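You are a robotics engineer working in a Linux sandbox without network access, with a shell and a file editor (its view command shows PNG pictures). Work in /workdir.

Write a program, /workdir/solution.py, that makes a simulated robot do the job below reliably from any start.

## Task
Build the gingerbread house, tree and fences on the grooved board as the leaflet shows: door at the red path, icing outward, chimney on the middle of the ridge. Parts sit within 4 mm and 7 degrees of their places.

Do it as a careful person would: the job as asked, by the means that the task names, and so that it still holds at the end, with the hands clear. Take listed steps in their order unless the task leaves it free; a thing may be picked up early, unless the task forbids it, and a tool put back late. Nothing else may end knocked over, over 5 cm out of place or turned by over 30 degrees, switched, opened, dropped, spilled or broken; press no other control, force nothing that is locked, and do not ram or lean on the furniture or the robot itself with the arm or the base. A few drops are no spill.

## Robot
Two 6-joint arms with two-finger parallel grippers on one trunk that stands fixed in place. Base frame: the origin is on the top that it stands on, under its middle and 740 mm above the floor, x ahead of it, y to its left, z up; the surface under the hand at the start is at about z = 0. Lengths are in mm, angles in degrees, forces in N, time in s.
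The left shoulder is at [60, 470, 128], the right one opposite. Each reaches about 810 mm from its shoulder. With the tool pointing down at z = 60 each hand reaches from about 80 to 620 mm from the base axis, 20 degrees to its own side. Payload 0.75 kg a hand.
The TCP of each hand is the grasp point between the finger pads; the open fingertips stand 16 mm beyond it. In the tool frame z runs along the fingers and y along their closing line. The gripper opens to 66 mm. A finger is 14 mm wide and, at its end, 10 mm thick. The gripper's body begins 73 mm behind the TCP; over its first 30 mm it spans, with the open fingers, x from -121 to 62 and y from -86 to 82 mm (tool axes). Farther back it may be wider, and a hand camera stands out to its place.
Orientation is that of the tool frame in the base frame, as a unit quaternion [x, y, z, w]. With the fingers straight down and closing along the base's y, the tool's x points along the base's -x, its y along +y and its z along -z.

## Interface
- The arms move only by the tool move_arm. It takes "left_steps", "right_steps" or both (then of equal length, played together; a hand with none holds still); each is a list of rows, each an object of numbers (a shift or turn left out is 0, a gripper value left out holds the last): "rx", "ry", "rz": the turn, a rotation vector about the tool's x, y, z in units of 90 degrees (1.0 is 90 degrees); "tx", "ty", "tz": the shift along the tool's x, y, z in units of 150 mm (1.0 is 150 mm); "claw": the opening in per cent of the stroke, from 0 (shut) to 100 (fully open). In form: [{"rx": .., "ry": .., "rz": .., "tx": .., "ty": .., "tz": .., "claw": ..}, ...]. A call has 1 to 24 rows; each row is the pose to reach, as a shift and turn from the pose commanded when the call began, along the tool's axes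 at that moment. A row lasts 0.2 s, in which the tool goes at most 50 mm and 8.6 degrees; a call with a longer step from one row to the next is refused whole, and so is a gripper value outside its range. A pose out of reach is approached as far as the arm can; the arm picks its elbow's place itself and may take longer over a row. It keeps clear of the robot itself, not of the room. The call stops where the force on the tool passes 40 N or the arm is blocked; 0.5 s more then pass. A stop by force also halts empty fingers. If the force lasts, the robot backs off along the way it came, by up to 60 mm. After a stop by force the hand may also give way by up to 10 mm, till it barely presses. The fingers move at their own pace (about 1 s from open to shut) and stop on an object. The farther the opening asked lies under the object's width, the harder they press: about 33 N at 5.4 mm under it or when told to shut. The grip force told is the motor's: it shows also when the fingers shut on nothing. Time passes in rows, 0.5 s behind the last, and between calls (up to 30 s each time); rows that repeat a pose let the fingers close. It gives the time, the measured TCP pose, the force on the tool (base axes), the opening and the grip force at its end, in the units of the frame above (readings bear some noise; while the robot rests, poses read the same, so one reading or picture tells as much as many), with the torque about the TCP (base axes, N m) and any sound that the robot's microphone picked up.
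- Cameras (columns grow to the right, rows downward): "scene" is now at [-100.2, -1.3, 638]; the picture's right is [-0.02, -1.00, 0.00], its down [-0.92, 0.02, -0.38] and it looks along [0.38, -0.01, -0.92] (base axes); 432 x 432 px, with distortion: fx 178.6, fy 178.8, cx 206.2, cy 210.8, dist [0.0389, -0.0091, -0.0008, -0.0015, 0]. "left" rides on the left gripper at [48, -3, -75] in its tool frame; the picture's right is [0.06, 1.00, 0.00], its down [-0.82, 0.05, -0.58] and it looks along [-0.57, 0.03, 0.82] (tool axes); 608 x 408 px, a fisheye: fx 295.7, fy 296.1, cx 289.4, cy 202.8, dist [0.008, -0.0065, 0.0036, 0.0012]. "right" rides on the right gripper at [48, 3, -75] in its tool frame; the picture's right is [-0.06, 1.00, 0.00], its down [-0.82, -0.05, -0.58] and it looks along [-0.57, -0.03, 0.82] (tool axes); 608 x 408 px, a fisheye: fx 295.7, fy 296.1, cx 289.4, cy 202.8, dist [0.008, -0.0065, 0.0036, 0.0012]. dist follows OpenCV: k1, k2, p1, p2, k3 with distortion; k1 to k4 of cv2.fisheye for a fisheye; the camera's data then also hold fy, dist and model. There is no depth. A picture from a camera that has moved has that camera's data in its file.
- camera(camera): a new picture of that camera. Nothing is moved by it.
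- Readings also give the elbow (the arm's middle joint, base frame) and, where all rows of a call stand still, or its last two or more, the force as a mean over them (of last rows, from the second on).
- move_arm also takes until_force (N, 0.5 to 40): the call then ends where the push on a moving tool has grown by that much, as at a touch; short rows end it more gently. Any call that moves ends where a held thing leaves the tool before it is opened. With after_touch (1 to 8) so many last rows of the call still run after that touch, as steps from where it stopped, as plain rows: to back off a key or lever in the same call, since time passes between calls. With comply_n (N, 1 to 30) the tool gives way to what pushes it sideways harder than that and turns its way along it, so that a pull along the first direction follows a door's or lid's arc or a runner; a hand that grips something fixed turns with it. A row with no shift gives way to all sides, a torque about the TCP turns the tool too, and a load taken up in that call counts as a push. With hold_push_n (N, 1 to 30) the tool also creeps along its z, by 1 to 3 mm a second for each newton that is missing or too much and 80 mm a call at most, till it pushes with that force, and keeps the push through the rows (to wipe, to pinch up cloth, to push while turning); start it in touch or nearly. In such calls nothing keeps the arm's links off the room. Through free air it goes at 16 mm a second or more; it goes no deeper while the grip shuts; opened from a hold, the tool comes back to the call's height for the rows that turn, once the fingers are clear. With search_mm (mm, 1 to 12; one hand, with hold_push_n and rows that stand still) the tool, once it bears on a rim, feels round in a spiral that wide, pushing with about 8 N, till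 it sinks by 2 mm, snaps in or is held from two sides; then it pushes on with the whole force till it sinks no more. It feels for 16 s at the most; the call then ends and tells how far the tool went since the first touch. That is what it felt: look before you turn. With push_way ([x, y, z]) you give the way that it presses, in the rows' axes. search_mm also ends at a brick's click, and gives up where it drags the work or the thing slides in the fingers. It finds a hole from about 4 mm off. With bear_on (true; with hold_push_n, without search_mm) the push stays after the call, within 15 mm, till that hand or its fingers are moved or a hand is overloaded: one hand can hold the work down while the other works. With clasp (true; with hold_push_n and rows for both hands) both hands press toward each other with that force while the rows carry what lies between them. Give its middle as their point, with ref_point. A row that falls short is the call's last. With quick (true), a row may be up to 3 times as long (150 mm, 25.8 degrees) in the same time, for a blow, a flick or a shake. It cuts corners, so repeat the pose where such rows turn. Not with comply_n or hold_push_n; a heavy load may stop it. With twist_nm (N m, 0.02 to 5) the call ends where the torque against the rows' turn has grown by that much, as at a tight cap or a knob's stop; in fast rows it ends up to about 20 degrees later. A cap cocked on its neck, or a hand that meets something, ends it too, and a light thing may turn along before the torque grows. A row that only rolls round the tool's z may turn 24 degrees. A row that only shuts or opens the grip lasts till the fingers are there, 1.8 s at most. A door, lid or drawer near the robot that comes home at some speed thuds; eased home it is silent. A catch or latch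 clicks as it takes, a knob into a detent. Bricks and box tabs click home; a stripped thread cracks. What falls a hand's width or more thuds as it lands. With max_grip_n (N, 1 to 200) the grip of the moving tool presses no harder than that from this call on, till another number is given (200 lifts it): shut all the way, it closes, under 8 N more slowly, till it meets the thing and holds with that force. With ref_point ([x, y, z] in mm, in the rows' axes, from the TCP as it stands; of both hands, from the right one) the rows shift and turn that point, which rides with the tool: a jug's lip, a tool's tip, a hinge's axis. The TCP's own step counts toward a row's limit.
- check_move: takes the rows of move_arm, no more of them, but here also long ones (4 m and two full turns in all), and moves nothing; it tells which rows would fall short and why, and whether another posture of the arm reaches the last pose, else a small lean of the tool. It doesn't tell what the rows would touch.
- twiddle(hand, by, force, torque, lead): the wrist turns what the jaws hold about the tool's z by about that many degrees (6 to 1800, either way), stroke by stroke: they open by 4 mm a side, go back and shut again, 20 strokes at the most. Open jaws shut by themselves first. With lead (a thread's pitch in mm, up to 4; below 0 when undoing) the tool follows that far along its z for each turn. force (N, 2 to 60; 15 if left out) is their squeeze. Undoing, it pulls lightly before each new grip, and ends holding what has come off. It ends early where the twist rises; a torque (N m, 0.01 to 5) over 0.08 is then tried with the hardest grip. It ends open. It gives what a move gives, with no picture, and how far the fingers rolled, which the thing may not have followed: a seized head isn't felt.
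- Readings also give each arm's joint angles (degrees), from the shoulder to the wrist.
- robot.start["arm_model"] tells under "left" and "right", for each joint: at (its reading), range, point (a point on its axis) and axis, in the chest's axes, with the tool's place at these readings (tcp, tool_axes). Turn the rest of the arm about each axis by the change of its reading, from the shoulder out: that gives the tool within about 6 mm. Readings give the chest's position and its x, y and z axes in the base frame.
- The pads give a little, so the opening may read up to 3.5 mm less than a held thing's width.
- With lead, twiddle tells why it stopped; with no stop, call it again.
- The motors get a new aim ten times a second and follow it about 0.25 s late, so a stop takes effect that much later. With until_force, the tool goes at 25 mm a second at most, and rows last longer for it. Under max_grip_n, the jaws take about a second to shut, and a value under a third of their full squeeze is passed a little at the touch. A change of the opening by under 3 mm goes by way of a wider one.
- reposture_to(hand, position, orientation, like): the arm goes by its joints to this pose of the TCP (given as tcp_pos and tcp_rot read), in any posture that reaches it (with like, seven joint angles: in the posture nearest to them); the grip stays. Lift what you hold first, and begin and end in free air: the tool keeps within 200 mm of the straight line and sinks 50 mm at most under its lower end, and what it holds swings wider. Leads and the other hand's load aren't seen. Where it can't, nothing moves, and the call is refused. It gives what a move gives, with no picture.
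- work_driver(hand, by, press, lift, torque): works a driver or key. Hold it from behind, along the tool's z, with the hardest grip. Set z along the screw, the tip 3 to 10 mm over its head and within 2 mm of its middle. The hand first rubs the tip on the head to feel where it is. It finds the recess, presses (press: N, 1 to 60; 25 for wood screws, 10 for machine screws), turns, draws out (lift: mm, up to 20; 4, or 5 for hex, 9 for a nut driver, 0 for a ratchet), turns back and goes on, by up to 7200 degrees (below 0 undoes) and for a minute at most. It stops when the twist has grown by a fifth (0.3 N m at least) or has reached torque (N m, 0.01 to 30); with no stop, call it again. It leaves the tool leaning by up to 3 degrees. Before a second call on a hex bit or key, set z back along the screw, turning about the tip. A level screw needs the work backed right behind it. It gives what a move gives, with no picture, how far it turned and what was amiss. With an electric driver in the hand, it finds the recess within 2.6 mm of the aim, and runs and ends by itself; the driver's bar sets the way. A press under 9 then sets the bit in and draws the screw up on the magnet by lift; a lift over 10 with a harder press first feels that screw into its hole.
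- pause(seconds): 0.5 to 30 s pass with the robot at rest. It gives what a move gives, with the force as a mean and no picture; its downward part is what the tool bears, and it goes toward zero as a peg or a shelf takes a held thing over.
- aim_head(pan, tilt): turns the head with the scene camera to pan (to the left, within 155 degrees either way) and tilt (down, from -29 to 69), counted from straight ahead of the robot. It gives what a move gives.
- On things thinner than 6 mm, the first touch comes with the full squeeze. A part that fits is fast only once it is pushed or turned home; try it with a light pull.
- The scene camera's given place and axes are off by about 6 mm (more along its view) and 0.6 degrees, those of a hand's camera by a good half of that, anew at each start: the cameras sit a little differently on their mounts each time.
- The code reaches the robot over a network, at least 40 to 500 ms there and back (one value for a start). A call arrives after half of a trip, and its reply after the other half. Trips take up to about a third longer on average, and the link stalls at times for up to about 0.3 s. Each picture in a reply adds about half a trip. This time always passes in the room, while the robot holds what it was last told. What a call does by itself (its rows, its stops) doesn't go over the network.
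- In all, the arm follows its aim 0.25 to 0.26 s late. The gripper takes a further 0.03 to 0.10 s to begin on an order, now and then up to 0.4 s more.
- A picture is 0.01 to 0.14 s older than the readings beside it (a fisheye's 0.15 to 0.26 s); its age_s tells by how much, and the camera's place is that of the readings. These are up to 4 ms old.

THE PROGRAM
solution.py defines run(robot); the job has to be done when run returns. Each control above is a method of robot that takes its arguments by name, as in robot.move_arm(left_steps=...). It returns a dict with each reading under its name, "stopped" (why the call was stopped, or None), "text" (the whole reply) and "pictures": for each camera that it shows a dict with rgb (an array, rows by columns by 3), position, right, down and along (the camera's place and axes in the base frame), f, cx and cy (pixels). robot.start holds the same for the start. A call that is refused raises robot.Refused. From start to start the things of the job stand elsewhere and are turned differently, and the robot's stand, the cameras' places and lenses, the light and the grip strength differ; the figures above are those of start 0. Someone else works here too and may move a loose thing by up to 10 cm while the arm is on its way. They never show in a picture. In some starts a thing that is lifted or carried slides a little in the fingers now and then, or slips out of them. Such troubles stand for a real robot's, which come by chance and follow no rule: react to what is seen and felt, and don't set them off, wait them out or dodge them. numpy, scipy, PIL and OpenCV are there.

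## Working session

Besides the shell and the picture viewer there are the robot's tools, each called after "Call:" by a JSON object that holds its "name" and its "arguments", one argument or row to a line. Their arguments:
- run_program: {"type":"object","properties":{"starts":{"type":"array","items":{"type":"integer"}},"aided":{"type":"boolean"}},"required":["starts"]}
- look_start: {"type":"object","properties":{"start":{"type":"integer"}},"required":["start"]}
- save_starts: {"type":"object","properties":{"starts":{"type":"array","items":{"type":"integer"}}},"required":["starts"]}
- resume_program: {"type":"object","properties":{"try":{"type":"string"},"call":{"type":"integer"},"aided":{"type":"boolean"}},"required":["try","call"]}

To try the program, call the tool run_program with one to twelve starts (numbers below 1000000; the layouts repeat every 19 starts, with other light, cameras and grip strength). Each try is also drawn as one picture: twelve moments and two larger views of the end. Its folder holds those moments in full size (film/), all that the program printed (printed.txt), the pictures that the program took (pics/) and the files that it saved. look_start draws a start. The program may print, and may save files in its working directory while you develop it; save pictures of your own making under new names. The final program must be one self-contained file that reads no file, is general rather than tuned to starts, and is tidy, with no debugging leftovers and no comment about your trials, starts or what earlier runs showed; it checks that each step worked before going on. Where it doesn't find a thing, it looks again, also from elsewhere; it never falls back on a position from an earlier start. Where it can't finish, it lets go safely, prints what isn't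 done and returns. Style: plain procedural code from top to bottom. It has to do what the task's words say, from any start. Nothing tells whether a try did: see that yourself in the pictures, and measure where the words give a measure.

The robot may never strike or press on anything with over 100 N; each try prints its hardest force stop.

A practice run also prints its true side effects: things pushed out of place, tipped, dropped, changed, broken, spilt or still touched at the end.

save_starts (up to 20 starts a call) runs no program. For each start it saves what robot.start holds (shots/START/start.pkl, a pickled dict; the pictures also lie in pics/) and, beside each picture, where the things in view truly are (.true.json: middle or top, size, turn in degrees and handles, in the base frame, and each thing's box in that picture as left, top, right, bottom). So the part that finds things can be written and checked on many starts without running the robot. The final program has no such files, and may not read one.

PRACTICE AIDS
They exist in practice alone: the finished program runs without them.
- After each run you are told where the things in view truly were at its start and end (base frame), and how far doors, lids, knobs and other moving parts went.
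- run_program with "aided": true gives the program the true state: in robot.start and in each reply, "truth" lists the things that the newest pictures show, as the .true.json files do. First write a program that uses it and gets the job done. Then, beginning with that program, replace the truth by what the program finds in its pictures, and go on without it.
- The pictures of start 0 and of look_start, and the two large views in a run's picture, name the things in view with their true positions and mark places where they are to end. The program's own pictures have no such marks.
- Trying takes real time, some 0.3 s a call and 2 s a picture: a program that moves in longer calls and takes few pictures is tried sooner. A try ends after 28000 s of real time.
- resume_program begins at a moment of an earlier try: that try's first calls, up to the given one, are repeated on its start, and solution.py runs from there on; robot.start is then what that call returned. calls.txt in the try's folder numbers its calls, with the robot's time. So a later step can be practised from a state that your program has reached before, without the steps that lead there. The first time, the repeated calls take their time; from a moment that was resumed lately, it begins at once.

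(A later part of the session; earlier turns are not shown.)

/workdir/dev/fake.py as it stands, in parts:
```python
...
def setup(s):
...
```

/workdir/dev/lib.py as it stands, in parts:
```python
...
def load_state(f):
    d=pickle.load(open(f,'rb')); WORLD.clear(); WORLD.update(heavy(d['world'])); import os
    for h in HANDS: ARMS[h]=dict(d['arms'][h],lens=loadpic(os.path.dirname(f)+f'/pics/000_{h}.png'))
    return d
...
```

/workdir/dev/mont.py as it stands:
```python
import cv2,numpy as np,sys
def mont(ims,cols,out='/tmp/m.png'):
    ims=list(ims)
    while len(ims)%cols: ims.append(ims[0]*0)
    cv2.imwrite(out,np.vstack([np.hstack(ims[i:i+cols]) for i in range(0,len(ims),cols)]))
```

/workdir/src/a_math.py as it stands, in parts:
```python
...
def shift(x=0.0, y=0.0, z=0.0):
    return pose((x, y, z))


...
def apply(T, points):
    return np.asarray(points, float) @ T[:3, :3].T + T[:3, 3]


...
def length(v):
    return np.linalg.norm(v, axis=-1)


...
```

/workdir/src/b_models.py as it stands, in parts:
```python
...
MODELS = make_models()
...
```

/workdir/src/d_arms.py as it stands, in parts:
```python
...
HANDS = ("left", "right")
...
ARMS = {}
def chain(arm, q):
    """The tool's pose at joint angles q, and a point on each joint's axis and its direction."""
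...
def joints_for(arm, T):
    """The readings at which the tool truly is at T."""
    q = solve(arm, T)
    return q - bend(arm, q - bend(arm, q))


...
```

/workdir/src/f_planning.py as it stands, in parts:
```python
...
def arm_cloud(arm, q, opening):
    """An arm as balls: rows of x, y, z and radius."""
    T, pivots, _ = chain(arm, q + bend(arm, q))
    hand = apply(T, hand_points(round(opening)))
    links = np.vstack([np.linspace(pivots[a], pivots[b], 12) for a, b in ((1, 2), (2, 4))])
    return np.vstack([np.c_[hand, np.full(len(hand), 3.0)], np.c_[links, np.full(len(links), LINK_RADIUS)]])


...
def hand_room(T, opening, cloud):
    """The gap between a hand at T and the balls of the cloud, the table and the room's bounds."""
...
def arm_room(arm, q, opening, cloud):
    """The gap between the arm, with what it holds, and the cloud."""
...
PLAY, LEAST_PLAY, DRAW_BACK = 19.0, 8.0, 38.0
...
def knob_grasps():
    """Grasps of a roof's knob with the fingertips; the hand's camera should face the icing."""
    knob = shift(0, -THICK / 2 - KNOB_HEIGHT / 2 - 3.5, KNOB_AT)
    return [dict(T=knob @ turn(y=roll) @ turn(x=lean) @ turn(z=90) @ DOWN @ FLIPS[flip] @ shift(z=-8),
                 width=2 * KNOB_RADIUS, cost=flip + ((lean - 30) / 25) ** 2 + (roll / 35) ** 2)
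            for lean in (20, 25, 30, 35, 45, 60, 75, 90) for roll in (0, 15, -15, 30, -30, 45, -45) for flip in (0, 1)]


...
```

```bash
cd /workdir && cat dev/hooks.py dev/lib.py dev/see.py dev/resume.py dev/fake.py dev/brief.sh dev/mk.sh dev/ed.py; cat /tmp/a.py; ls runs
```

```text
# ---- development logging (not part of the final program)
import time as _time, pickle as _pickle, os as _os, traceback as _tb
_LOG = open('log.txt', 'w'); _S = dict(t=0.0, n=0, calls=0, truth=None, t0=_time.process_time())
np.set_printoptions(suppress=True, linewidth=200, precision=1)
def _log(*a):
    print('[%d t%.0f c%.0f]' % (_S['calls'], _S['t'], _time.process_time() - _S['t0']), *a, file=_LOG, flush=True)
def _light(nodes):
    return {k: {**{a: b for a, b in n.items() if a != 'shape'}, 'shape': next((m for m, s in MODELS.items() if s is n['shape']), None)} for k, n in nodes.items()}
class _Robot:
    def __init__(s, r): s.r, s.start, s.Refused = r, r.start, r.Refused
    def __getattr__(s, k):
        def call(**kw):
            rep = getattr(s.r, k)(**kw); _S['calls'] += 1; _S['t'] = rep.get('t', _S['t'])
            if k == 'camera': _S.setdefault('pics', []).append(_S['calls'])
            if rep.get('truth'): _S['truth'] = rep['truth']; _S.setdefault('truths', []).append((_S['calls'], rep['truth']))
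            if rep.get('stopped'): _log('STOPPED', rep['stopped'], '|', rep['text'][:300].replace('\n', ' '))
            elif k != 'camera':
                extra = [l for l in rep['text'].split('\n') if any(w in l.lower() for w in ('sound', 'thud', 'short', 'crack', 'click', 'slid', 'slip'))]
                if extra:
                    _log('TEXT', extra); _pickle.dump(dict(kw=kw, rep={a: b for a, b in rep.items() if a != 'pictures'}, arms={h: {k: v for k, v in x.items() if k not in ('robot', 'lens')} for h, x in ARMS.items()}), open('text%04d.pkl' % _S['calls'], 'wb'))
            return rep
        return call
def _wrap(name, show=None, before=True):
    f = globals()[name]
    def g(*a, **k):
        args = ' '.join(x['hand'] if isinstance(x, dict) and 'side' in x else x for x in a if isinstance(x, str) or isinstance(x, dict) and 'side' in x)
        if before: _log(name, args)
        try: r = f(*a, **k)
        except Trouble as e:
            if not getattr(e, 'logged', 0): _log('TROUBLE in', name, args, ':', e); e.logged = 1
            raise
        if show: _log(' ', name, args, '->', show(r, *a))
        return r
    globals()[name] = g
_best_fit, _fit = best_fit, fit
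def fit(*a, **k):
    r = _fit(*a, **k); _S.setdefault('fits', []).append(r); return r
def best_fit(views, tracked, *a, **k):
    _S['n'] += 1; _S['fits'] = []; r = None
    try:
        r = _best_fit(views, tracked, *a, **k); return r
    finally:
        n = r or _S['fits'][0]
        moved = {k: untwist(inv(WORLD[k]['T']) @ n[k]['T']) for k in n if k in WORLD and (k in ('grip', 'left', 'right') or k.endswith('spot') or k == tracked[0])}
        _log('  fit#%d' % _S['n'], 'OK' if r else 'FAIL', 'x%d' % len(_S['fits']), '+'.join(v[0] for v in views), ' '.join('%s %d/%d' % (''.join(w[:2] for w in k.split()), n[k]['matched'], n[k]['shown']) for k in tracked),
             '|', ' '.join('%s%s' % (k, v) for k, v in moved.items() if abs(v).max() > 0.05))
        _pickle.dump(dict(before=_light(WORLD), after=_light(n), tracked=tracked, truth=_S['truth'], calls=dict(zip(views, _S['pics'][-len(views):])),
                          ranges={k: cv2.imencode('.png', v['range'].astype('u2'))[1] for k, v in views.items()}, tints={h: a['tint'] for h, a in ARMS.items()}), open('fit%03d.pkl' % _S['n'], 'wb'))
for _n in ('pick', 'hand_over', 'place', 'look_closely', 'calibrate', 'let_go', 'retreat', 'recover', 'find'):
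    if _n in globals(): _wrap(_n)
_wrap('survey', lambda r, names: str(r) + ' '.join('%s %s %.0f' % (n, placed_at(WORLD, n)[:2, 3].round(), heading(placed_at(WORLD, n))) for n in names), False)
_wrap('adjust', lambda r, *a: 'misfit %.2f board %s %.1f' % (r[1], r[0][:2, 3], heading(r[0])), False)
_mis = misplacement
def misplacement(n, g):
    r = _mis(n, g); s = '%s %.1f mm %.1f deg %s' % (n, *r, untwist(inv(placed_at(WORLD, 'board') @ g) @ placed_at(WORLD, n)))
    if s != _S.get('mis'): _log('  misplacement', s)
    _S['mis'] = s
    return r
_wrap('viewpoints', lambda r, *a: [(round(float(e), 2), round(float(c), 1)) for e, c, q in r[:3]], False)
_wrap('plan_carry', lambda r, *a: '%s cost %.1f %s tcp %s z %s' % (r['hand'], r['cost'], 'goal' if 'goal' in r else 'relay', r['grasp']['T'][:3, 3], r['grasp']['T'][:3, 2]), False)
_settle = settle
def settle(*a):
    c = _S['calls']; r = _settle(*a)
    if _S['calls'] > c: _log('    settle %.1f in %d' % (r, _S['calls'] - c))
    return r
_rock = rock
def rock(arm): _S['rocks'] = _S.get('rocks', 0) + 1; _rock(arm)
_wrap('sink', lambda r, arm, n, T, *a: '%s %s rocks %d' % (r, untwist(inv(T @ in_hand(n)) @ true_tool(arm) @ in_hand(n)), _S.pop('rocks', 0)), False)
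_wrap('watch_place', lambda r, *a: len(r), False)
_wrap('set_opening', lambda r, arm, o: '%.1f reads %.1f' % (o, arm['opening']), False)
_carry_on = carry_on
def carry_on(name, *a):
    _pickle.dump(dict(world=_light(WORLD), arms={h: {k: v for k, v in x.items() if k not in ('robot', 'lens')} for h, x in ARMS.items()}, calls=_S['calls']), open('state%04d.pkl' % _S['calls'], 'wb'))
    return _carry_on(name, *a)
_run = run
def run(robot):
    try: _run(_Robot(robot))
    except Exception as e:
        _log('CRASH', repr(e), ' < '.join('%s:%d' % (f.name, f.lineno) for f in _tb.extract_tb(e.__traceback__)[::-1] if f.name != 'g')); print('CRASH', repr(e))
        _pickle.dump(dict(world=_light(WORLD), arms={h: {k: v for k, v in x.items() if k not in ('robot', 'lens')} for h, x in ARMS.items()}, calls=_S['calls']), open('state_end.pkl', 'wb'))
    _log('END', *(a['errors'][:6] for h, a in ARMS.items())); _pickle.dump(_S.get('truths'), open('truths.pkl', 'wb'))
import glob,pickle,json,sys,time
for _f in sorted(glob.glob('/workdir/src/*.py')): exec(compile(open(_f).read(),_f,'exec'))
sys.path.insert(0,'/workdir/dev')
from mont import mont
np.set_printoptions(suppress=True,linewidth=220,precision=2)
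def loadpic(f):
    p=json.load(open(f.replace('.png','.json'))); p['rgb']=cv2.imread(f)[:,:,::-1].copy(); return p
def overlay(nodes,cam,view,tracked,s=2,reach=1.5,allpts=False):
    im=cv2.resize(np.ascontiguousarray(view['pic']['rgb'][:,:,::-1]),None,fx=s,fy=s,interpolation=cv2.INTER_CUBIC)
    im=(255*(im/255.)**.75).astype('u1')
    cs,_=cv2.findContours(cv2.resize((view['range']<FAR).astype('u1'),None,fx=s,fy=s,interpolation=0),cv2.RETR_LIST,cv2.CHAIN_APPROX_NONE); cv2.drawContours(im,cs,-1,(255,128,0),1)
    things=[(n['shape'],placed_at(nodes,k)) for k,n in nodes.items() if n['shape']]
    for k in tracked:
        if allpts:
            for u in project(view['pic'],apply(inv(placed_at(nodes,cam))@placed_at(nodes,k),nodes[k]['shape']['edges'][:,:3])):
                cv2.circle(im,tuple(((u+.5)*s-.5).round().astype(int)),0,(255,255,0),-1)
        se=visible_edges(view,placed_at(nodes,cam),nodes[k]['shape'],placed_at(nodes,k),things)
        if not len(se['P']): continue
        o=find_edges(view,se,reach)
        for u,oo in zip(se['uv'],o):
            cv2.circle(im,tuple(((u+.5)*s-.5).round().astype(int)),1,(0,0,255) if np.isnan(oo) else (0,255,0) if abs(oo)<.5 else (0,255,255),-1)
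    return np.ascontiguousarray(im[::-1,::-1])
def tcp(r,h): return pose(r[h+'_tcp_pos'],Rotation.from_quat(r[h+'_tcp_rot']).as_matrix())
def truth(s):
    return json.load(open(f'/workdir/shots/{s%19}/pics/000_scene.true.json'))['things']
def tpose(t,z=None):
    return shift(t['centre'][0],t['centre'][1],t['foot_top_z'][1] if z is None else z)@turn(z=t['yaw'])
def tget(tr,n): return [t for t in tr if n in t['name']]
def heavy(nodes): return {k:{**n,'shape':MODELS.get(n['shape'])} for k,n in nodes.items()}
def load_state(f):
    d=pickle.load(open(f,'rb')); WORLD.clear(); WORLD.update(heavy(d['world'])); import os
    for h in HANDS: ARMS[h]=dict(d['arms'][h],lens=loadpic(os.path.dirname(f)+f'/pics/000_{h}.png'))
    return d
def load_fit(run,n):
    d=pickle.load(open(f'{run}/fit{n:03d}.pkl','rb')); views={}
    for k,c in d['calls'].items():
        h=k.split()[0]; p=loadpic(picfile(run,c)); v=make_view(p,d['tints'][h]); v['range']=cv2.imdecode(d['ranges'][k],-1).astype('f4') if 'ranges' in d else (FAR*(1-np.unpackbits(d['hidden'][k]).reshape(v['range'].shape))).astype('f4'); views[k]=v
    d.update(views=views,before=heavy(d['before']),after=heavy(d['after'])); return d
def show_fit(run,n,s=1.5,which='after',**k):
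    d=load_fit(run,n); return [overlay(d[which],c,v,d['tracked'],s=s,**k) for c,v in d['views'].items()]
def picfile(run,c):
    cams=[int(l.split()[0]) for l in open(run+'/calls.txt') if l.split()[-1]=='camera' and l[0].isdigit()]
    fs=sorted((f for f in glob.glob(run+'/pics/*.png') if not f.split('/')[-1].startswith('000')),key=lambda f:int(f.split('/')[-1].split('_')[0]))
    return fs[cams.index(c)]
def crop(r,n,i,name,w=110,s=4,size=500,which='after',N=None,**k):
    d=load_fit(r,n); c,v=list(d['views'].items())[i]; N=N or d[which]
    u=project(v['pic'],apply(inv(placed_at(N,c))@placed_at(N,name),N[name]['shape']['box'].mean(0)))
    im=overlay(N,c,v,d['tracked'],s=s,**k); H,W=im.shape[:2]; x,y=int(np.clip(W-u[0]*s,0,W)),int(np.clip(H-u[1]*s,0,H))
    im=cv2.copyMakeBorder(im,w*s,w*s,w*s,w*s,0); return cv2.resize(im[y:y+2*w*s,x:x+2*w*s],(size,size),interpolation=cv2.INTER_AREA)
# see.py cols scale run:fit[:index[:before]] ...
exec(open('/workdir/dev/lib.py').read())
ims=[]
for a in sys.argv[3:]:
    a=a.split(':'); r=glob.glob('/workdir/runs/'+a[0].replace('_','_start'))[0]
    l=show_fit(r,int(a[1]),s=float(sys.argv[2]),allpts=True,which='before' if len(a)>3 else 'after')
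    l=[l[int(a[2])]] if len(a)>2 and a[2] else l
    for i in l: cv2.putText(i,':'.join(a),(5,20),0,.6,(0,255,255),2)
    ims+=l
mont(ims,int(sys.argv[1]))
# usage: python3 dev/resume.py runs/013_start22 58 [extra.py]  -> solution.py that goes on from that state
import sys,os,base64,zlib
os.system('sh /workdir/dev/mk.sh dev/hooks.py')
run,call=sys.argv[1],sys.argv[2]
f=f'{run}/state{int(call):04d}.pkl' if call!='end' else f'{run}/state_end.pkl'
blob=base64.b64encode(zlib.compress(open(f,'rb').read())).decode()
s=open('/workdir/solution.py').read()+f'''
import base64 as _b64, zlib as _zlib
_D = _pickle.loads(_zlib.decompress(_b64.b64decode("{blob}")))
_S['calls'] = _D['calls']
def set_up(robot):
    WORLD.update({{k: {{**n, 'shape': MODELS.get(n['shape'])}} for k, n in _D['world'].items()}})
    SCENE.update(robot=robot, tint=colour_cast(robot.camera(camera='scene')['pictures']['scene']))
    for h in HANDS: ARMS[h] = dict(_D['arms'][h], robot=robot, lens=robot.camera(camera=h)['pictures'][h])
_survey2, _carry2 = survey, carry_on
def survey(names): return _survey2(names) if _S.get('going') else []
def calibrate(): pass
def carry_on(*a):
    _S['going'] = 1
    return _carry2(*a)
'''
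if len(sys.argv)>3: s+=open(sys.argv[3]).read()
open('/workdir/solution.py','w').write(s)
class FR: pass
def chimney_pose(t):
    c=np.array(t['centre'],float)
    if t['tilt']<10: return shift(c[0],c[1],0)@turn(z=t['yaw'])
    st=LOOSE['chimney'][0][1 if c[2]<15 else 2]
    return shift(c[0],c[1])@turn(z=t['yaw'])@shift(*-apply(st,(0,0,26.5))[:2])@st
def setup(s):
    r=FR(); r.start=pickle.load(open(f'/workdir/shots/{s}/start.pkl','rb')); WORLD.clear()
    for h in HANDS: ARMS[h]=make_arm(r,h)
    take_readings(r.start,HANDS)
    for h,a in ARMS.items(): a['q']=rest_posture(a); WORLD[h]=node(true_tool(a)); a['sightings']=[0,0,0]
    tr=truth(s)
    for n in ('board','roof rack','wall rack'): WORLD[n]=node(tpose(tget(tr,n)[0]),None,MODELS[n],LOOSE_SIGMA)
    WORLD['leaflet']=node(tpose(tget(tr,'leaflet')[0],0),None,MODELS['leaflet']); WORLD['leaflet']['doubt']=12
    for n,(m,rack,at,*_) in PARTS.items():
        if rack: WORLD[n]=node(shift(*at),rack,MODELS[m],SEATED_SIGMA)
    c=tget(tr,'chimney') or tget(json.load(open(f'/workdir/shots/{s}/pics/000_right.true.json'))['things'],'chimney')
    WORLD['chimney']=node(chimney_pose(c[0]),None,MODELS['chimney'],LOOSE_SIGMA)
    return r
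# brief.sh run [pattern]: the main events of a run
grep -E -e 'TROUBLE|CRASH|STOPPED|TEXT|FAIL|sink |misplace|plan_carry|hand_over|recover|survey|OK x[2-9]' $1/log.txt | sed -e 's/ c[0-9]*\] */] /' -e 's/  */ /g' -e 's/misplacement/mis/' -e 's/plan_carry/plan/' | cut -c1-${2:-150}
cd /workdir; (for f in src/*.py; do cat $f; echo; echo; done; [ -n "$1" ] && cat $1) > solution.py
def rep(p,*pairs):
    p='/workdir/'+p; s=open(p).read()
    for a,b in zip(pairs[::2],pairs[1::2]):
        assert s.count(a)==1,(p,s.count(a),a[:70]); s=s.replace(a,b)
    open(p,'w').write(s)
def cut(p,a,b,new):
    p='/workdir/'+p; s=open(p).read(); i=s.index(a); j=s.index(b,i+1) if b else len(s)
    open(p,'w').write(s[:i]+new+s[j:])
exec(open('/workdir/dev/lib.py').read())
exec(open('/workdir/dev/fake.py').read())
G={m:make_grasps(m) for m in {p[0] for p in PARTS.values()}}
def tl(g): return '%.0f'%np.degrees(np.arccos(-g['T'][2,2].clip(-1,1)))
for s in eval(sys.argv[1]):
    setup(s); t0=time.time(); out=''
    for name,(m,rack,at,goal,clear,*_) in PARTS.items():
        B=WORLD['board']['T']; hold=None; k=0; out+=' '
        try:
            for n in range(5):
                p=plan_carry(name,G[m],[B@g for g in goals_of(name)],clear,hold)
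                out+=p['hand'][0]+tl(p['grasp'])
                if 'goal' in p: k=p['goal']; out+='(%.1f)'%p['cost']; break
                out+='>%.0f>'%hands_apart(p['grasp'],p['taken']); hold=(ARMS[p['hand']]['other'],p['taken'])
        except Trouble as e: out+='NONE'
        WORLD[name]=node(goals_of(name)[k],'board',MODELS[m],SEATED_SIGMA)
    print(s,out,'%.0fs'%(time.time()-t0),flush=True)
002_start0
003_start0
004_start0
005_start0
006_start0
006_start14
007_start1
007_start2
007_start3
007_start4
007_start5
007_start6
008_start0
009_start0
010_start21
010_start25
010_start30
010_start33
010_start36
011_start9
012_start9
013_start13
013_start2
013_start20
013_start22
013_start8
013_start9
014_start22
015_start13
015_start2
015_start20
015_start22
015_start8
015_start9
```

```bash
cd /workdir && cat > /tmp/b.py <<'EOF'
exec(open('/workdir/dev/lib.py').read())
exec(open('/workdir/dev/fake.py').read())
setup(9)
G=knob_grasps()
own=np.c_[MODELS['roof']['points'],np.zeros(len(MODELS['roof']['points']))]
own=apply(shift(300,0,200),MODELS['roof']['points']); own=np.c_[own,np.zeros(len(own))]
for i,g in enumerate(G):
    if i%14 in (0,2,6,10):
        print(i, round(g['cost'],2), g['T'][:3,3], g['T'][:3,2], [round(hand_room(shift(300,0,200)@g['T'],18+p,own),1) for p in (PLAY,LEAST_PLAY)])
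EOF
python3 /tmp/b.py; for s in 9 13 8 20; do echo == $s; sh dev/brief.sh runs/015_start$s 170 | grep -v -e sink -e ' mis ' | tail -14; done
```

```text
0 0.16 [ -0.   -18.74  54.02] [ 0.    0.34 -0.94] [np.float64(1.9), np.float64(1.9)]
2 0.34 [  1.95 -18.74  53.76] [-0.24  0.34 -0.91] [np.float64(1.8), np.float64(1.6)]
6 0.89 [  3.76 -18.74  53.01] [-0.47  0.34 -0.81] [np.float64(1.6), np.float64(1.8)]
10 1.81 [  5.32 -18.74  51.82] [-0.66  0.34 -0.66] [np.float64(1.7), np.float64(1.7)]
14 0.04 [ -0.   -19.38  53.75] [ 0.    0.42 -0.91] [np.float64(1.7), np.float64(1.7)]
16 0.22 [  1.88 -19.38  53.5 ] [-0.23  0.42 -0.88] [np.float64(1.3), np.float64(1.3)]
20 0.77 [  3.63 -19.38  52.78] [-0.45  0.42 -0.78] [np.float64(1.2), np.float64(1.3)]
24 1.69 [  5.13 -19.38  51.63] [-0.64  0.42 -0.64] [np.float64(1.3), np.float64(1.3)]
28 0.0 [ -0.   -20.    53.43] [ 0.    0.5  -0.87] [np.float64(1.5), np.float64(1.5)]
30 0.18 [  1.79 -20.    53.19] [-0.22  0.5  -0.84] [np.float64(0.8), np.float64(0.8)]
34 0.73 [  3.46 -20.    52.5 ] [-0.43  0.5  -0.75] [np.float64(0.8), np.float64(0.8)]
38 1.65 [  4.9 -20.   51.4] [-0.61  0.5  -0.61] [np.float64(0.8), np.float64(0.8)]
42 0.04 [ -0.   -20.59  53.05] [ 0.    0.57 -0.82] [np.float64(1.1), np.float64(1.1)]
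44 0.22 [  1.7  -20.59  52.83] [-0.21  0.57 -0.79] [np.float64(1.0), np.float64(1.0)]
48 0.77 [  3.28 -20.59  52.18] [-0.41  0.57 -0.71] [np.float64(0.9), np.float64(0.8)]
52 1.69 [  4.63 -20.59  51.13] [-0.58  0.57 -0.58] [np.float64(0.6), np.float64(0.8)]
56 0.36 [ -0.   -21.66  52.16] [ 0.    0.71 -0.71] [np.float64(0.2), np.float64(0.2)]
58 0.54 [  1.46 -21.66  51.96] [-0.18  0.71 -0.68] [np.float64(0.7), np.float64(1.5)]
62 1.09 [  2.83 -21.66  51.4 ] [-0.35  0.71 -0.61] [np.float64(1.6), np.float64(0.8)]
66 2.01 [  4.   -21.66  50.5 ] [-0.5   0.71 -0.5 ] [np.float64(1.5), np.float64(1.6)]
70 1.44 [ -0.   -22.93  50.5 ] [ 0.    0.87 -0.5 ] [np.float64(1.6), np.float64(1.6)]
72 1.62 [  1.04 -22.93  50.36] [-0.13  0.87 -0.48] [np.float64(0.3), np.float64(0.3)]
76 2.17 [  2.   -22.93  49.96] [-0.25  0.87 -0.43] [np.float64(0.4), np.float64(0.4)]
80 3.09 [  2.83 -22.93  49.33] [-0.35  0.87 -0.35] [np.float64(0.3), np.float64(0.3)]
84 3.24 [ -0.   -23.73  48.57] [ 0.    0.97 -0.26] [np.float64(2.4), np.float64(2.4)]
86 3.42 [  0.54 -23.73  48.5 ] [-0.07  0.97 -0.25] [np.float64(1.2), np.float64(1.1)]
90 3.97 [  1.04 -23.73  48.29] [-0.13  0.97 -0.22] [np.float64(1.3), np.float64(1.7)]
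94 4.89 [  1.46 -23.73  47.96] [-0.18  0.97 -0.18] [np.float64(1.6), np.float64(1.6)]
98 5.76 [ -0.  -24.   46.5] [0. 1. 0.] [np.float64(2.5), np.float64(2.5)]
100 5.94 [ -0.  -24.   46.5] [0. 1. 0.] [np.float64(2.5), np.float64(2.5)]
104 6.49 [ -0.  -24.   46.5] [0. 1. 0.] [np.float64(2.5), np.float64(2.5)]
108 7.41 [ -0.  -24.   46.5] [0. 1. 0.] [np.float64(2.5), np.float64(2.5)]
== 9
[208 t514] plan second wall -> left cost 1.2 goal tcp [ 0.7 0. 51.7] z [-0. 0. -1.]
[250 t580] plan first roof -> right cost 10.4 relay tcp [-7.1 0. 93.4] z [ 0.7 0. -0.7]
[254 t603] TEXT ['right hand out of reach, approached as far as the arm can: row 5 (row 5: the arm would meet the other arm; short by 9.0 mm and 0.0 degrees)']
[274 t639] TROUBLE in pick right first roof : the fingers can't get at the first roof
[274 t639] recover first roof
[281 t653] TEXT ['right hand out of reach, approached as far as the arm can: row 3 (row 3: the arm would meet the other arm; short by 7.0 mm and 0.0 degrees)']
[282 t654] TEXT ['right hand out of reach, approached as far as the arm can: row 3 (row 3: the arm would meet the other arm; short by 3.0 mm and 0.0 degrees)']
[291 t693] plan first roof -> right cost 10.4 relay tcp [-7.1 0. 93.4] z [ 0.7 0. -0.7]
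[315 t751] TROUBLE in pick right first roof : the fingers can't get at the first roof
[315 t751] recover first roof
[325 t789] plan first roof -> right cost 10.4 relay tcp [-7.1 0. 93.4] z [ 0.7 0. -0.7]
[330 t808] fit#58 FAIL x5 r firo 0/58 rora 60/67 sero 49/58 lotr 0/0 uptr 40/62 fife 6/8 sefe 41/54 | roof rack spot[ 0.4 0.2 -0.6 -0.1 -0.1 -0.1]
[330 t808] TROUBLE in pick right first roof : the pictures don't show the first roof where it should be
[330 t808] CRASH Trouble("the pictures don't show the first roof where it should be") best_fit:1374 < best_fit:1817 < observe:1391 < grip:1529 < pick:1547 < carry_on:1702
== 13
[202 t463] plan second wall -> left cost 1.5 goal tcp [-0. 0. 43.4] z [ 0. 0. -1.]
[211 t485] plan second wall -> left cost 1.2 goal tcp [ 0.6 0. 44. ] z [ 0. 0. -1.]
[263 t566] plan first roof -> right cost 9.9 relay tcp [-7.1 0. 93.4] z [ 0.7 0. -0.7]
[273 t600] plan first roof -> right cost 7.9 relay tcp [-6.7 0. 94. ] z [ 0.7 0. -0.7]
[273 t600] hand_over right first roof
[276 t620] TEXT ['right hand out of reach, approached as far as the arm can: row 19 (row 19: the arm would meet the other arm; short by 8.0 mm and 4.0 degrees)']
[292 t683] plan first roof -> left cost 1.8 goal tcp [ -0. -24.4 47.5] z [-0. 1. -0.3]
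[297 t706] fit#53 FAIL x13 l+r firo 24/137 bo 140/147 doga 59/73 wiga 77/89 fiwa 0/0 sewa 6/13 | right[-2.7 -0.4 0.8 -0. -0.1 -0.2] board spot[ 3.2 2.4 -0.4 0. 0. 0.1] gr
[297 t706] TROUBLE in place left first roof : the pictures don't show the first roof where it should be
[297 t706] recover first roof
[299 t724] TEXT ['right hand out of reach, approached as far as the arm can: row 17 (row 17: joint 5 at its end (1 is at the shoulder); short by 12.0 mm and 3.0 degrees)'
[301 t738] TEXT ['right hand out of reach, approached as far as the arm can: row 1 (row 1: joint 5 at its end (1 is at the shoulder); short by 28.0 mm and 5.0 degrees)']
[302 t738] plan first roof -> left cost 1.8 goal tcp [ -0. -24.4 47.5] z [-0. 1. -0.3]
[303 t743] CRASH Refused('row 1 steps farther than a row can; nothing moved') _answer:53 < call:67 < call:1790 < send:793 < follow:809 < glide:826 < travel:1041 < move_to
== 8
[117 t322] plan first wall -> left cost 1.4 goal tcp [-0. 0. 51.4] z [ 0. 0. -1.]
[126 t340] plan first wall -> left cost 1.1 goal tcp [-0.4 0. 51.2] z [-0. 0. -1.]
[175 t423] plan second wall -> left cost 1.5 goal tcp [-0. 0. 51.4] z [ 0. 0. -1.]
[184 t439] plan second wall -> left cost 1.1 goal tcp [ 0. 0. 51.8] z [-0. 0. -1.]
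[235 t525] plan first roof -> right cost 9.9 relay tcp [-7.1 0. 93.4] z [ 0.7 0. -0.7]
[246 t565] plan first roof -> right cost 7.9 relay tcp [-7.1 0. 94.3] z [ 0.7 0. -0.7]
[246 t565] hand_over right first roof
[250 t597] TEXT ['left hand out of reach, approached as far as the arm can: row 2 (row 2: the arm would meet the other arm; short by 6.0 mm and 0.0 degrees)']
[251 t598] TEXT ['left hand out of reach, approached as far as the arm can: row 1 (row 1: the arm would meet the other arm; short by 31.0 mm and 0.0 degrees)']
[252 t599] TEXT ['left hand out of reach, approached as far as the arm can: row 1 (row 1: the arm would meet the other arm; short by 43.0 mm and 3.0 degrees)']
[254 t599] fit#49 FAIL x13 l+r firo 10/23 | grip[-0.6 0.5 -0.8 0.6 0.8 0.3]
[254 t599] TROUBLE in hand_over right first roof : the pictures don't show the first roof where it should be
[254 t599] recover first roof
[254 t599] CRASH Refused('row 7 steps farther than a row can; nothing moved') _answer:53 < call:67 < call:1790 < send:793 < follow:809 < slide:841 < retreat:1505 < recove
== 20
[279 t834] plan second wall -> left cost 1.8 goal tcp [21.3 0. 56.3] z [ 0.3 0. -0.9]
[280 t840] TEXT ['left hand out of reach, approached as far as the arm can: row 10 (row 10: the arm would meet the other arm; short by 12.0 mm and 1.0 degrees)']
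[281 t841] TEXT ['left hand out of reach, approached as far as the arm can: row 3 (row 3: the arm would meet the other arm; short by 16.0 mm and 0.0 degrees)']
[281 t841] TROUBLE in watch_place left second wall : there is no free way for the right arm
[281 t841] recover second wall
[289 t905] plan second wall -> left cost 1.5 goal tcp [21.3 0. 56.3] z [ 0.3 0. -0.9]
[330 t1048] TROUBLE in place left second wall : a pose is out of the left arm's reach
[330 t1048] recover second wall
[336 t1081] plan second wall -> left cost 2.6 relay tcp [22.9 -0.1 55.6] z [ 0.2 0. -1. ]
[336 t1081] hand_over left second wall
[348 t1122] plan second wall -> right cost 5.2 relay tcp [-25.9 0. 5.2] z [ 1. 0. -0.]
[348 t1122] hand_over right second wall
[353 t1135] TEXT ['left hand out of reach, approached as far as the arm can: row 2 (row 2: joint 5 at its end (1 is at the shoulder); short by 21.0 mm and 1.0 degrees)']
[353 t1135] CRASH Refused('row 8 steps farther than a row can; nothing moved') _answer:53 < call:67 < call:1790 < send:793 < follow:809 < glide:826 < travel:1041 < grip:1
```

```bash
cd /workdir && python3 - <<'EOF'
import pickle,numpy as np
s=pickle.load(open('shots/0/start.pkl','rb'))
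for h in ('left','right'):
    m=s['arm_model'][h]
    print(h,{k:(v if k in('range','at') else '...') for k,v in m.items()})
EOF
sed -n 250,258p runs/015_start9/calls.txt; ls runs/015_start9 | head -30; grep -n "\[25[0-9] " runs/015_start9/log.txt | cut -c1-200; grep -n "TEXT" runs/015_start13/log.txt | cut -c1-400
```

```text
left {'at': [16.37, 0.77, 0.0, 91.5, -0.1, 88.51, 16.21], 'range': [[-175.0, 175.0], [-104.0, 70.0], [0.0, 0.0], [2.0, 178.0], [-175.0, 175.0], [-105.0, 126.0], [-175.0, 175.0]], 'point': '...', 'axis': '...', 'slides': '...', 'tcp': '...', 'tool_axes': '...'}
right {'at': [62.23, 27.69, 0.0, 53.23, 0.06, 100.09, 61.96], 'range': [[-175.0, 175.0], [-104.0, 70.0], [0.0, 0.0], [2.0, 178.0], [-175.0, 175.0], [-105.0, 126.0], [-175.0, 175.0]], 'point': '...', 'axis': '...', 'slides': '...', 'tcp': '...', 'tool_axes': '...'}
250 581.0 s camera
251 595.7 s move_arm
252 600.0 s move_arm
253 600.3 s camera
254 602.8 s move_arm
255 603.0 s camera
256 605.4 s move_arm
257 607.2 s move_arm
258 609.1 s move_arm
calls.txt
film
film.png
fit001.pkl
fit002.pkl
fit003.pkl
fit004.pkl
fit005.pkl
fit006.pkl
fit007.pkl
fit008.pkl
fit009.pkl
fit010.pkl
fit011.pkl
fit012.pkl
fit013.pkl
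fit014.pkl
fit015.pkl
fit016.pkl
fit017.pkl
fit018.pkl
fit019.pkl
fit020.pkl
fit021.pkl
fit022.pkl
fit023.pkl
fit024.pkl
fit025.pkl
fit026.pkl
fit027.pkl
157:[250 t580 c121]   fit#48 OK x1 r+l sewa 61/64 bo 134/146 doga 97/129 wiga 57/63 fiwa 66/77 | second wall[-0.  -0.3 -0.  -0.1  0.1 -0.1] left[-1.3  1.2 -2.4  0.  -0.2 -0.1] board spot[ 1.5  1.6  1.
158:[250 t580 c121]   misplacement second wall 2.0 mm 0.8 deg [ 0.8 -1.6 -1.4 -0.3 -0.7  0.1]
159:[250 t580 c129]   plan_carry first roof -> right cost 10.4 relay tcp [-7.1  0.  93.4] z [ 0.7  0.  -0.7]
160:[250 t580 c129] pick right first roof
161:[253 t600 c131]   fit#49 OK x1 r firo 25/25 rora 46/46 sero 26/33 lotr 0/0 uptr 38/56 fife 0/0 sefe 21/36 | first roof[ 0.1 -0.   0.   0.4  0.   0. ] roof rack spot[ 1.3 -4.9  0.8 -0.1 -0.1 -0. ]
162:[254 t603 c131] TEXT ['right hand out of reach, approached as far as the arm can: row 5 (row 5: the arm would meet the other arm; short by 9.0 mm and 0.0 degrees)']
163:[255 t603 c132]   fit#50 OK x1 r firo 57/63 rora 40/42 sero 56/56 lotr 19/46 uptr 43/73 fife 33/39 sefe 37/48 | first roof[ 0.2 -0.   0.  -0.1  0.   0.1] roof rack spot[-1.4 -1.5  0.2  0.1 -0.1  0
169:[276 t620 c139] TEXT ['right hand out of reach, approached as far as the arm can: row 19 (row 19: the arm would meet the other arm; short by 8.0 mm and 4.0 degrees)']
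186:[299 t724 c186] TEXT ['right hand out of reach, approached as far as the arm can: row 17 (row 17: joint 5 at its end (1 is at the shoulder); short by 12.0 mm and 3.0 degrees)']
189:[301 t738 c198] TEXT ['right hand out of reach, approached as far as the arm can: row 1 (row 1: joint 5 at its end (1 is at the shoulder); short by 28.0 mm and 5.0 degrees)']
```

```bash
cd /workdir && grep -n -A3 "TEXT" runs/015_start8/log.txt runs/015_start20/log.txt runs/015_start13/log.txt | grep -E "fit#|TEXT" | cut -c1-150; grep -l "meet the other" runs/*/log.txt
cat > /tmp/b.py <<'EOF'
exec(open('/workdir/dev/lib.py').read())
def segd(a,b,c,d):
    P=np.linspace(a,b,40);Q=np.linspace(c,d,40); D=length(P[:,None]-Q); i,j=np.unravel_index(D.argmin(),D.shape); return '%3.0f(%.1f,%.1f)'%(D.min(),i/39,j/39)
for run,st,n in (('015_start9',250,50),('015_start8',246,49),('015_start13',273,None),('015_start20',279,None)):
    load_state(f'runs/{run}/state{st:04d}.pkl')
    if n is None:
        L=open(f'runs/{run}/log.txt').read(); i=L.index('meet the other'); n=int(L[L.index('fit#',i)+4:].split()[0])
    d=pickle.load(open(f'runs/{run}/fit{n:03d}.pkl','rb'))['before']
    q={h:joints_for(ARMS[h],d[h]['T']) for h in HANDS}
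    print(run,n,q)
    S={}
    for h in HANDS:
        T,p,_=chain(ARMS[h],q[h]); S[h]=dict(up=(p[1],p[2]),fore=(p[2],p[4]),wrist=(p[4],apply(T,(0,0,-73))),fing=(apply(T,(0,0,-73)),apply(T,(0,0,16))),rail=(apply(T,(0,-80,-88)),apply(T,(0,80,-88))),cam=(apply(T,(-100,0,-110)),apply(T,(0,0,-110))))
    for a in S['left']: print('   L',a.ljust(6),*[b+' '+segd(*S['left'][a],*S['right'][b]) for b in S['right']])
    print('   my room', [arm_room(ARMS[h],q[h],30,arm_cloud(ARMS[ARMS[h]['other']],q[ARMS[h]['other']],30)) for h in HANDS])
EOF
python3 /tmp/b.py
```

```text
runs/015_start8/log.txt:166:[250 t597 c182] TEXT ['left hand out of reach, approached as far as the arm can: row 2 (row 2: the arm would meet the othe
runs/015_start8/log.txt:167:[251 t598 c182] TEXT ['left hand out of reach, approached as far as the arm can: row 1 (row 1: the arm would meet the othe
runs/015_start8/log.txt:168:[252 t599 c182] TEXT ['left hand out of reach, approached as far as the arm can: row 1 (row 1: the arm would meet the othe
runs/015_start8/log.txt-169-[254 t599 c183]   fit#49 FAIL x13 l+r firo 10/23 | grip[-0.6  0.5 -0.8  0.6  0.8  0.3]
runs/015_start20/log.txt:191:[280 t840 c233] TEXT ['left hand out of reach, approached as far as the arm can: row 10 (row 10: the arm would meet the o
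runs/015_start20/log.txt:192:[281 t841 c233] TEXT ['left hand out of reach, approached as far as the arm can: row 3 (row 3: the arm would meet the oth
runs/015_start20/log.txt:233:[353 t1135 c333] TEXT ['left hand out of reach, approached as far as the arm can: row 2 (row 2: joint 5 at its end (1 is 
runs/015_start13/log.txt:169:[276 t620 c139] TEXT ['right hand out of reach, approached as far as the arm can: row 19 (row 19: the arm would meet the 
runs/015_start13/log.txt-171-[281 t636 c147]   fit#51 OK x1 l+r firo 117/121 | right[-1.9 -3.9  0.4 -0.1  0.1 -0.2] grip[-3.4  0.3 -0.5  0.1  5.8  0. 
runs/015_start13/log.txt-172-[286 t672 c167]   fit#52 OK x1 l firo 93/99 | right[-0.3  4.9 -0.3 -0.1 -0.  -0.1] grip[-0.7  0.4 -0.8 -0.3 -0.4 -0.1]
runs/015_start13/log.txt:186:[299 t724 c186] TEXT ['right hand out of reach, approached as far as the arm can: row 17 (row 17: joint 5 at its end (1 i
runs/015_start13/log.txt:189:[301 t738 c198] TEXT ['right hand out of reach, approached as far as the arm can: row 1 (row 1: joint 5 at its end (1 is 
runs/015_start13/log.txt-190-[302 t738 c199]   fit#54 OK x1 r bo 191/206 doga 42/80 wiga 46/51 fiwa 8/16 sewa 6/12 | board spot[ 3.3 -0.9  0.2  0.1 -0
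runs/013_start22/log.txt
runs/015_start13/log.txt
runs/015_start20/log.txt
runs/015_start8/log.txt
runs/015_start9/log.txt
015_start9 50 {'left': array([68.62, 32.45, 64.57, -3.25, 81.7 , 85.85]), 'right': array([ 58.05,  21.07,  89.84, -21.87, 108.25, 151.3 ])}
   L up     up 606(1.0,1.0) fore 406(1.0,1.0) wrist 406(1.0,0.0) fing 508(1.0,0.0) rail 473(1.0,0.0) cam 477(1.0,1.0)
   L fore   up 350(1.0,1.0) fore 108(1.0,1.0) wrist 108(1.0,0.0) fing 222(1.0,0.0) rail 201(1.0,0.2) cam 187(1.0,1.0)
   L wrist  up 350(0.0,1.0) fore 101(0.3,1.0) wrist 101(0.3,0.0) fing 183(1.0,0.0) rail 166(0.9,0.2) cam 158(0.8,1.0)
   L fing   up 398(0.0,1.0) fore 136(0.0,1.0) wrist 136(0.0,0.0) fing 183(0.0,0.0) rail 167(0.0,0.2) cam 161(0.0,1.0)
   L rail   up 337(0.0,1.0) fore  81(0.0,1.0) wrist  66(0.0,0.4) fing 104(0.0,0.0) rail  91(0.0,0.4) cam  79(0.0,1.0)
   L cam    up 380(1.0,1.0) fore 113(0.8,1.0) wrist 113(0.8,0.0) fing 186(1.0,0.0) rail 168(1.0,0.2) cam 159(1.0,1.0)
   my room [np.float64(13.801886050620709), np.float64(13.136354688197258)]
015_start8 49 {'left': array([ 66.41,  21.73,  80.53,   1.61,  75.31, 140.5 ]), 'right': array([ 54.11,  10.69,  72.32,  42.1 ,  77.42, -64.7 ])}
   L up     up 696(1.0,1.0) fore 490(1.0,1.0) wrist 397(1.0,1.0) fing 344(1.0,1.0) rail 403(1.0,0.2) cam 361(1.0,0.0)
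   L fore   up 451(1.0,1.0) fore 232(1.0,1.0) wrist 113(1.0,1.0) fing  57(1.0,1.0) rail 120(1.0,0.3) cam 140(1.0,0.6)
   L wrist  up 451(0.0,1.0) fore 232(0.0,1.0) wrist 113(0.0,1.0) fing  51(0.2,1.0) rail 120(0.0,0.3) cam 140(0.0,0.6)
   L fing   up 484(0.0,0.8) fore 316(0.0,1.0) wrist 194(0.0,1.0) fing 114(0.0,1.0) rail 204(0.0,0.3) cam 229(0.0,1.0)
   L rail   up 480(0.5,0.9) fore 287(0.0,1.0) wrist 177(0.3,1.0) fing 101(0.5,1.0) rail 167(0.0,0.0) cam 209(0.1,1.0)
   L cam    up 473(1.0,0.9) fore 288(1.0,1.0) wrist 164(1.0,1.0) fing  83(1.0,1.0) rail 175(1.0,0.3) cam 200(1.0,1.0)
   my room [np.float64(-9.680844024413261), np.float64(-17.54049971166194)]
015_start13 51 {'left': array([ 98.84,  40.32,  26.8 , -50.49, 106.18, 119.3 ]), 'right': array([ 54.06,   8.11,  73.72,  35.78,  83.51, -52.1 ])}
   L up     up 636(1.0,1.0) fore 488(1.0,1.0) wrist 391(1.0,1.0) fing 334(1.0,1.0) rail 390(1.0,1.0) cam 363(1.0,0.0)
   L fore   up 375(1.0,1.0) fore 317(1.0,0.7) wrist 282(0.9,1.0) fing 264(0.7,1.0) rail 221(1.0,1.0) cam 262(0.8,0.0)
   L wrist  up 346(1.0,1.0) fore 255(1.0,0.8) wrist 180(1.0,1.0) fing 159(1.0,0.9) rail 131(1.0,1.0) cam 194(1.0,0.5)
   L fing   up 345(0.2,1.0) fore 241(0.9,0.8) wrist 133(1.0,1.0) fing  86(1.0,1.0) rail 115(0.7,1.0) cam 164(1.0,1.0)
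   L rail   up 279(0.0,1.0) fore 189(0.0,0.7) wrist 165(0.0,1.0) fing 165(0.0,0.1) rail  90(0.0,1.0) cam 168(0.0,0.7)
   L cam    up 350(1.0,1.0) fore 254(0.0,1.0) wrist 189(0.2,1.0) fing 181(0.3,0.6) rail 147(0.6,1.0) cam 151(0.0,0.0)
   my room [np.float64(48.32893190093535), np.float64(49.79812361793732)]
015_start20 53 {'left': array([ -3.01, -24.79,  97.07,  -0.31, 108.28,  -5.3 ]), 'right': array([71.01, 13.98, 86.61, -1.1 , 76.71, 46.4 ])}
   L up     up 821(0.9,1.0) fore 567(0.6,1.0) wrist 556(0.2,1.0) fing 549(0.0,1.0) rail 479(0.3,1.0) cam 555(0.3,0.3)
   L fore   up 819(0.2,1.0) fore 559(0.5,1.0) wrist 559(0.5,0.0) fing 595(0.4,0.0) rail 517(0.3,1.0) cam 557(0.7,0.0)
   L wrist  up 846(0.9,1.0) fore 556(1.0,1.0) wrist 556(1.0,0.0) fing 574(1.0,0.0) rail 507(1.0,1.0) cam 520(1.0,0.0)
   L fing   up 846(0.0,1.0) fore 555(0.4,1.0) wrist 552(1.0,0.6) fing 555(1.0,0.0) rail 488(1.0,1.0) cam 507(1.0,0.0)
   L rail   up 767(0.0,1.0) fore 478(0.0,1.0) wrist 478(0.0,0.0) fing 504(0.0,0.0) rail 438(0.0,1.0) cam 447(0.0,0.0)
   L cam    up 846(1.0,1.0) fore 560(1.0,1.0) wrist 560(1.0,0.0) fing 586(1.0,0.0) rail 519(1.0,1.0) cam 529(0.6,0.0)
   my room [np.float64(40.06700620468678), np.float64(65.0)]
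```

```bash
cd /workdir && ls runs/015_start2 | grep -v -e '^fit' -e '^state'; ls runs/015_start2/film | head -30; cat runs/015_start2/printed.txt | head; python3 - <<'EOF'
import pickle
t=pickle.load(open('runs/015_start2/truths.pkl','rb'))
print(len(t)); c,tr=t[-1]
print(c, type(tr))
for x in (tr if isinstance(tr,list) else tr['things']): print({k:v for k,v in x.items() if k not in('box','boxes')})
EOF
```

```text
calls.txt
film
film.png
log.txt
pics
printed.txt
solution.py
truths.pkl
00_0s.png
01_55s.png
02_93s.png
03_138s.png
04_183s.png
05_247s.png
06_346s.png
07_502s.png
08_695s.png
09_809s.png
10_952s.png
11_1117s.png
521
521 <class 'list'>
{'name': 'grooved white board', 'centre': [305.0, -3.0, 10.0], 'size': [280.0, 200.0, 20.0], 'yaw': 32.0, 'tilt': 0, 'foot_top_z': [0.0, 20.0]}
{'name': 'gingerbread gable with the door', 'centre': [282.0, -41.0, 76.0], 'size': [144.0, 7.0, 139.0], 'yaw': 32.0, 'tilt': 0, 'foot_top_z': [6.0, 145.0]}
{'name': 'gingerbread gable with the window', 'centre': [234.0, 35.0, 76.0], 'size': [144.0, 7.0, 139.0], 'yaw': -148.0, 'tilt': 0, 'foot_top_z': [6.0, 145.0]}
{'name': 'gingerbread side wall', 'centre': [293.0, 19.0, 48.0], 'size': [125.0, 7.0, 56.0], 'yaw': 122.0, 'tilt': 0, 'foot_top_z': [20.0, 76.0]}
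{'name': 'gingerbread roof panel', 'centre': [222.0, -23.0, 114.0], 'size': [124.0, 93.0, 25.0], 'yaw': -58.0, 'tilt': 52, 'foot_top_z': [70.0, 158.0]}
{'name': 'gingerbread fence', 'centre': [261.0, -120.0, 31.0], 'size': [68.0, 7.0, 49.0], 'yaw': 32.0, 'tilt': 0, 'foot_top_z': [6.0, 55.0]}
{'name': 'gingerbread side wall', 'centre': [223.0, -25.0, 48.0], 'size': [125.0, 7.0, 56.0], 'yaw': -58.0, 'tilt': 0, 'foot_top_z': [20.0, 76.0]}
{'name': 'gingerbread roof panel', 'centre': [292.0, 20.0, 114.0], 'size': [124.0, 93.0, 25.0], 'yaw': 122.0, 'tilt': 52, 'foot_top_z': [70.0, 158.0]}
{'name': 'gingerbread fence', 'centre': [363.0, -56.0, 31.0], 'size': [68.0, 7.0, 49.0], 'yaw': 33.0, 'tilt': 0, 'foot_top_z': [6.0, 55.0]}
{'name': 'lower half of the tree', 'centre': [366.0, 77.0, 41.0], 'size': [64.0, 7.0, 70.0], 'yaw': 33.0, 'tilt': 0, 'foot_top_z': [6.0, 76.0]}
{'name': 'upper half of the tree', 'centre': [366.0, 77.0, 63.0], 'size': [64.0, 7.0, 86.0], 'yaw': 123.0, 'tilt': 2, 'foot_top_z': [20.0, 106.0]}
{'name': 'gingerbread chimney', 'centre': [257.0, -1.0, 162.0], 'size': [39.0, 24.0, 53.0], 'yaw': 32.0, 'tilt': 0, 'foot_top_z': [136.0, 189.0]}
{'name': 'roof rack', 'centre': [371.0, -290.0, 9.0], 'size': [200.0, 210.0, 18.0], 'yaw': -90.0, 'tilt': 0, 'foot_top_z': [0.0, 18.0]}
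{'name': 'wall rack', 'centre': [360.0, 272.0, 9.0], 'size': [170.0, 210.0, 18.0], 'yaw': -80.0, 'tilt': 0, 'foot_top_z': [0.0, 18.0]}
{'name': 'gingerbread house leaflet', 'centre': [638.0, -260.0, 133.0], 'size': [420.0, 193.0, 265.0], 'yaw': -93.0, 'tilt': 0, 'foot_top_z': [0.0, 265.0]}
```

```bash
cd /workdir && cat > dev/fitstat.py <<'EOF'
import re,sys,glob,numpy as np
R=[]
for f in sorted(sum((glob.glob(f'runs/{a}*/log.txt') for a in sys.argv[1:]),[])):
    for l in open(f):
        if 'fit#' in l:
            m=[(int(a),int(b)) for a,b in re.findall(r' (\d+)/(\d+)',l.split('|')[0])]; w=l.split(']',1)[1].split()
            R.append((f.split('/')[1],w[0],w[1],w[2],w[3],w[4],m[0],tuple(np.sum(m[1:],0)) if m[1:] else (0,0)))
a=np.array([(r[6][0]+8)/max(r[6][1],1) for r in R]); b=np.array([(r[7][0]+8)/max(r[7][1],1) for r in R])
print(len(R),np.percentile(a,[1,3,5,10,25,50]).round(2),np.percentile(b,[1,3,5,10,25,50]).round(2))
for r,x,y in zip(R,a,b):
    if min(x,y)<0.72: print(*r[:6],'%d/%d %d/%d'%(*r[6],*r[7]))
EOF
python3 dev/fitstat.py 015
```

```text
428 [0.58 0.82 0.83 0.87 0.93 1.  ] [0.75 0.79 0.81 0.84 0.9  0.95]
015_start13 fit#13 OK x1 r rora 65/136 278/322
015_start13 fit#53 FAIL x13 l+r firo 24/137 282/322
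015_start13 fit#54 OK x1 r bo 191/206 102/159
015_start2 fit#13 OK x1 r rora 63/161 259/268
015_start2 fit#59 OK x9 l sero 53/95 0/0
015_start22 fit#93 OK x12 r+l uptr 62/86 130/253
015_start8 fit#13 OK x1 r rora 70/129 272/309
015_start9 fit#13 OK x1 r rora 69/135 294/336
015_start9 fit#57 OK x1 r firo 32/57 145/183
015_start9 fit#58 FAIL x5 r firo 0/58 196/249
```

```bash
cd /workdir && rm -f /tmp/m.png; python3 dev/see.py 2 1.3 015_2:13 015_13:13 015_2:59 015_22:93:0; grep -B3 -A3 "fit#59" runs/015_start2/log.txt | cut -c1-220; grep -B2 -A2 "fit#93" runs/015_start22/log.txt | cut -c1-260
```

```text
[287 t624 c187] hand_over right second roof
[289 t631 c189]   viewpoints left right -> [(2.92, 7.6), (2.91, 9.7), (2.89, 10.1)]
[292 t635 c189]   fit#58 OK x1 l+r sero 118/127 | right[ 0.7 -1.3 -0.5 -0.   0.  -0. ] grip[ 0.4  0.1 -0.7 -0.6  0.5  0.2]
[297 t656 c196]   fit#59 OK x9 l sero 53/95 | right[ 0.6  1.1  0.2 -0.  -0.   0. ] grip[ 1.4  0.1 -8.5 -0.2 -0.   0. ]
[298 t658 c196]     settle 1.0 in 1
[300 t661 c196]   set_opening left -> 0.0 reads 17.3
[300 t661 c196] let_go right
[493 t1071 c306]   sink right upper tree -> True [ 0.2 -0.5 -8.3 -0.9  0.4  0.2] rocks 0
[494 t1073 c306]     settle 0.8 in 1
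[496 t1073 c317]   fit#93 OK x12 r+l uptr 62/86 bo 48/73 ch 19/19 doga 0/0 wiga 2/10 fiwa 0/0 sewa 11/18 firo 34/70 sero 1/6 lotr 15/57 | left[ 0.3  0.8 -2.2 -0.3  0.1 -0.1] board spot[ 0.7  6.   3.4 -0.2  0.1 -0.1] grip[-0.5  0.   3.4 -0.   0.5 -0. ]
[500 t1088 c317]     settle 1.0 in 4
[502 t1088 c319]   fit#94 OK x1 r+l uptr 65/77 bo 49/74 ch 56/26 doga 0/0 wiga 2/9 fiwa 2/2 sewa 28/30 firo 67/68 sero 1/4 lotr 26/55 | left[-1.3  2.4 -0.  -0.1 -0.1  0.2] board spot[ 2.2 -1.2  1.5  0.4  0.1  0. ] grip[-1.4  0.1  1.8  0.2 -0.2 -0.2]
```

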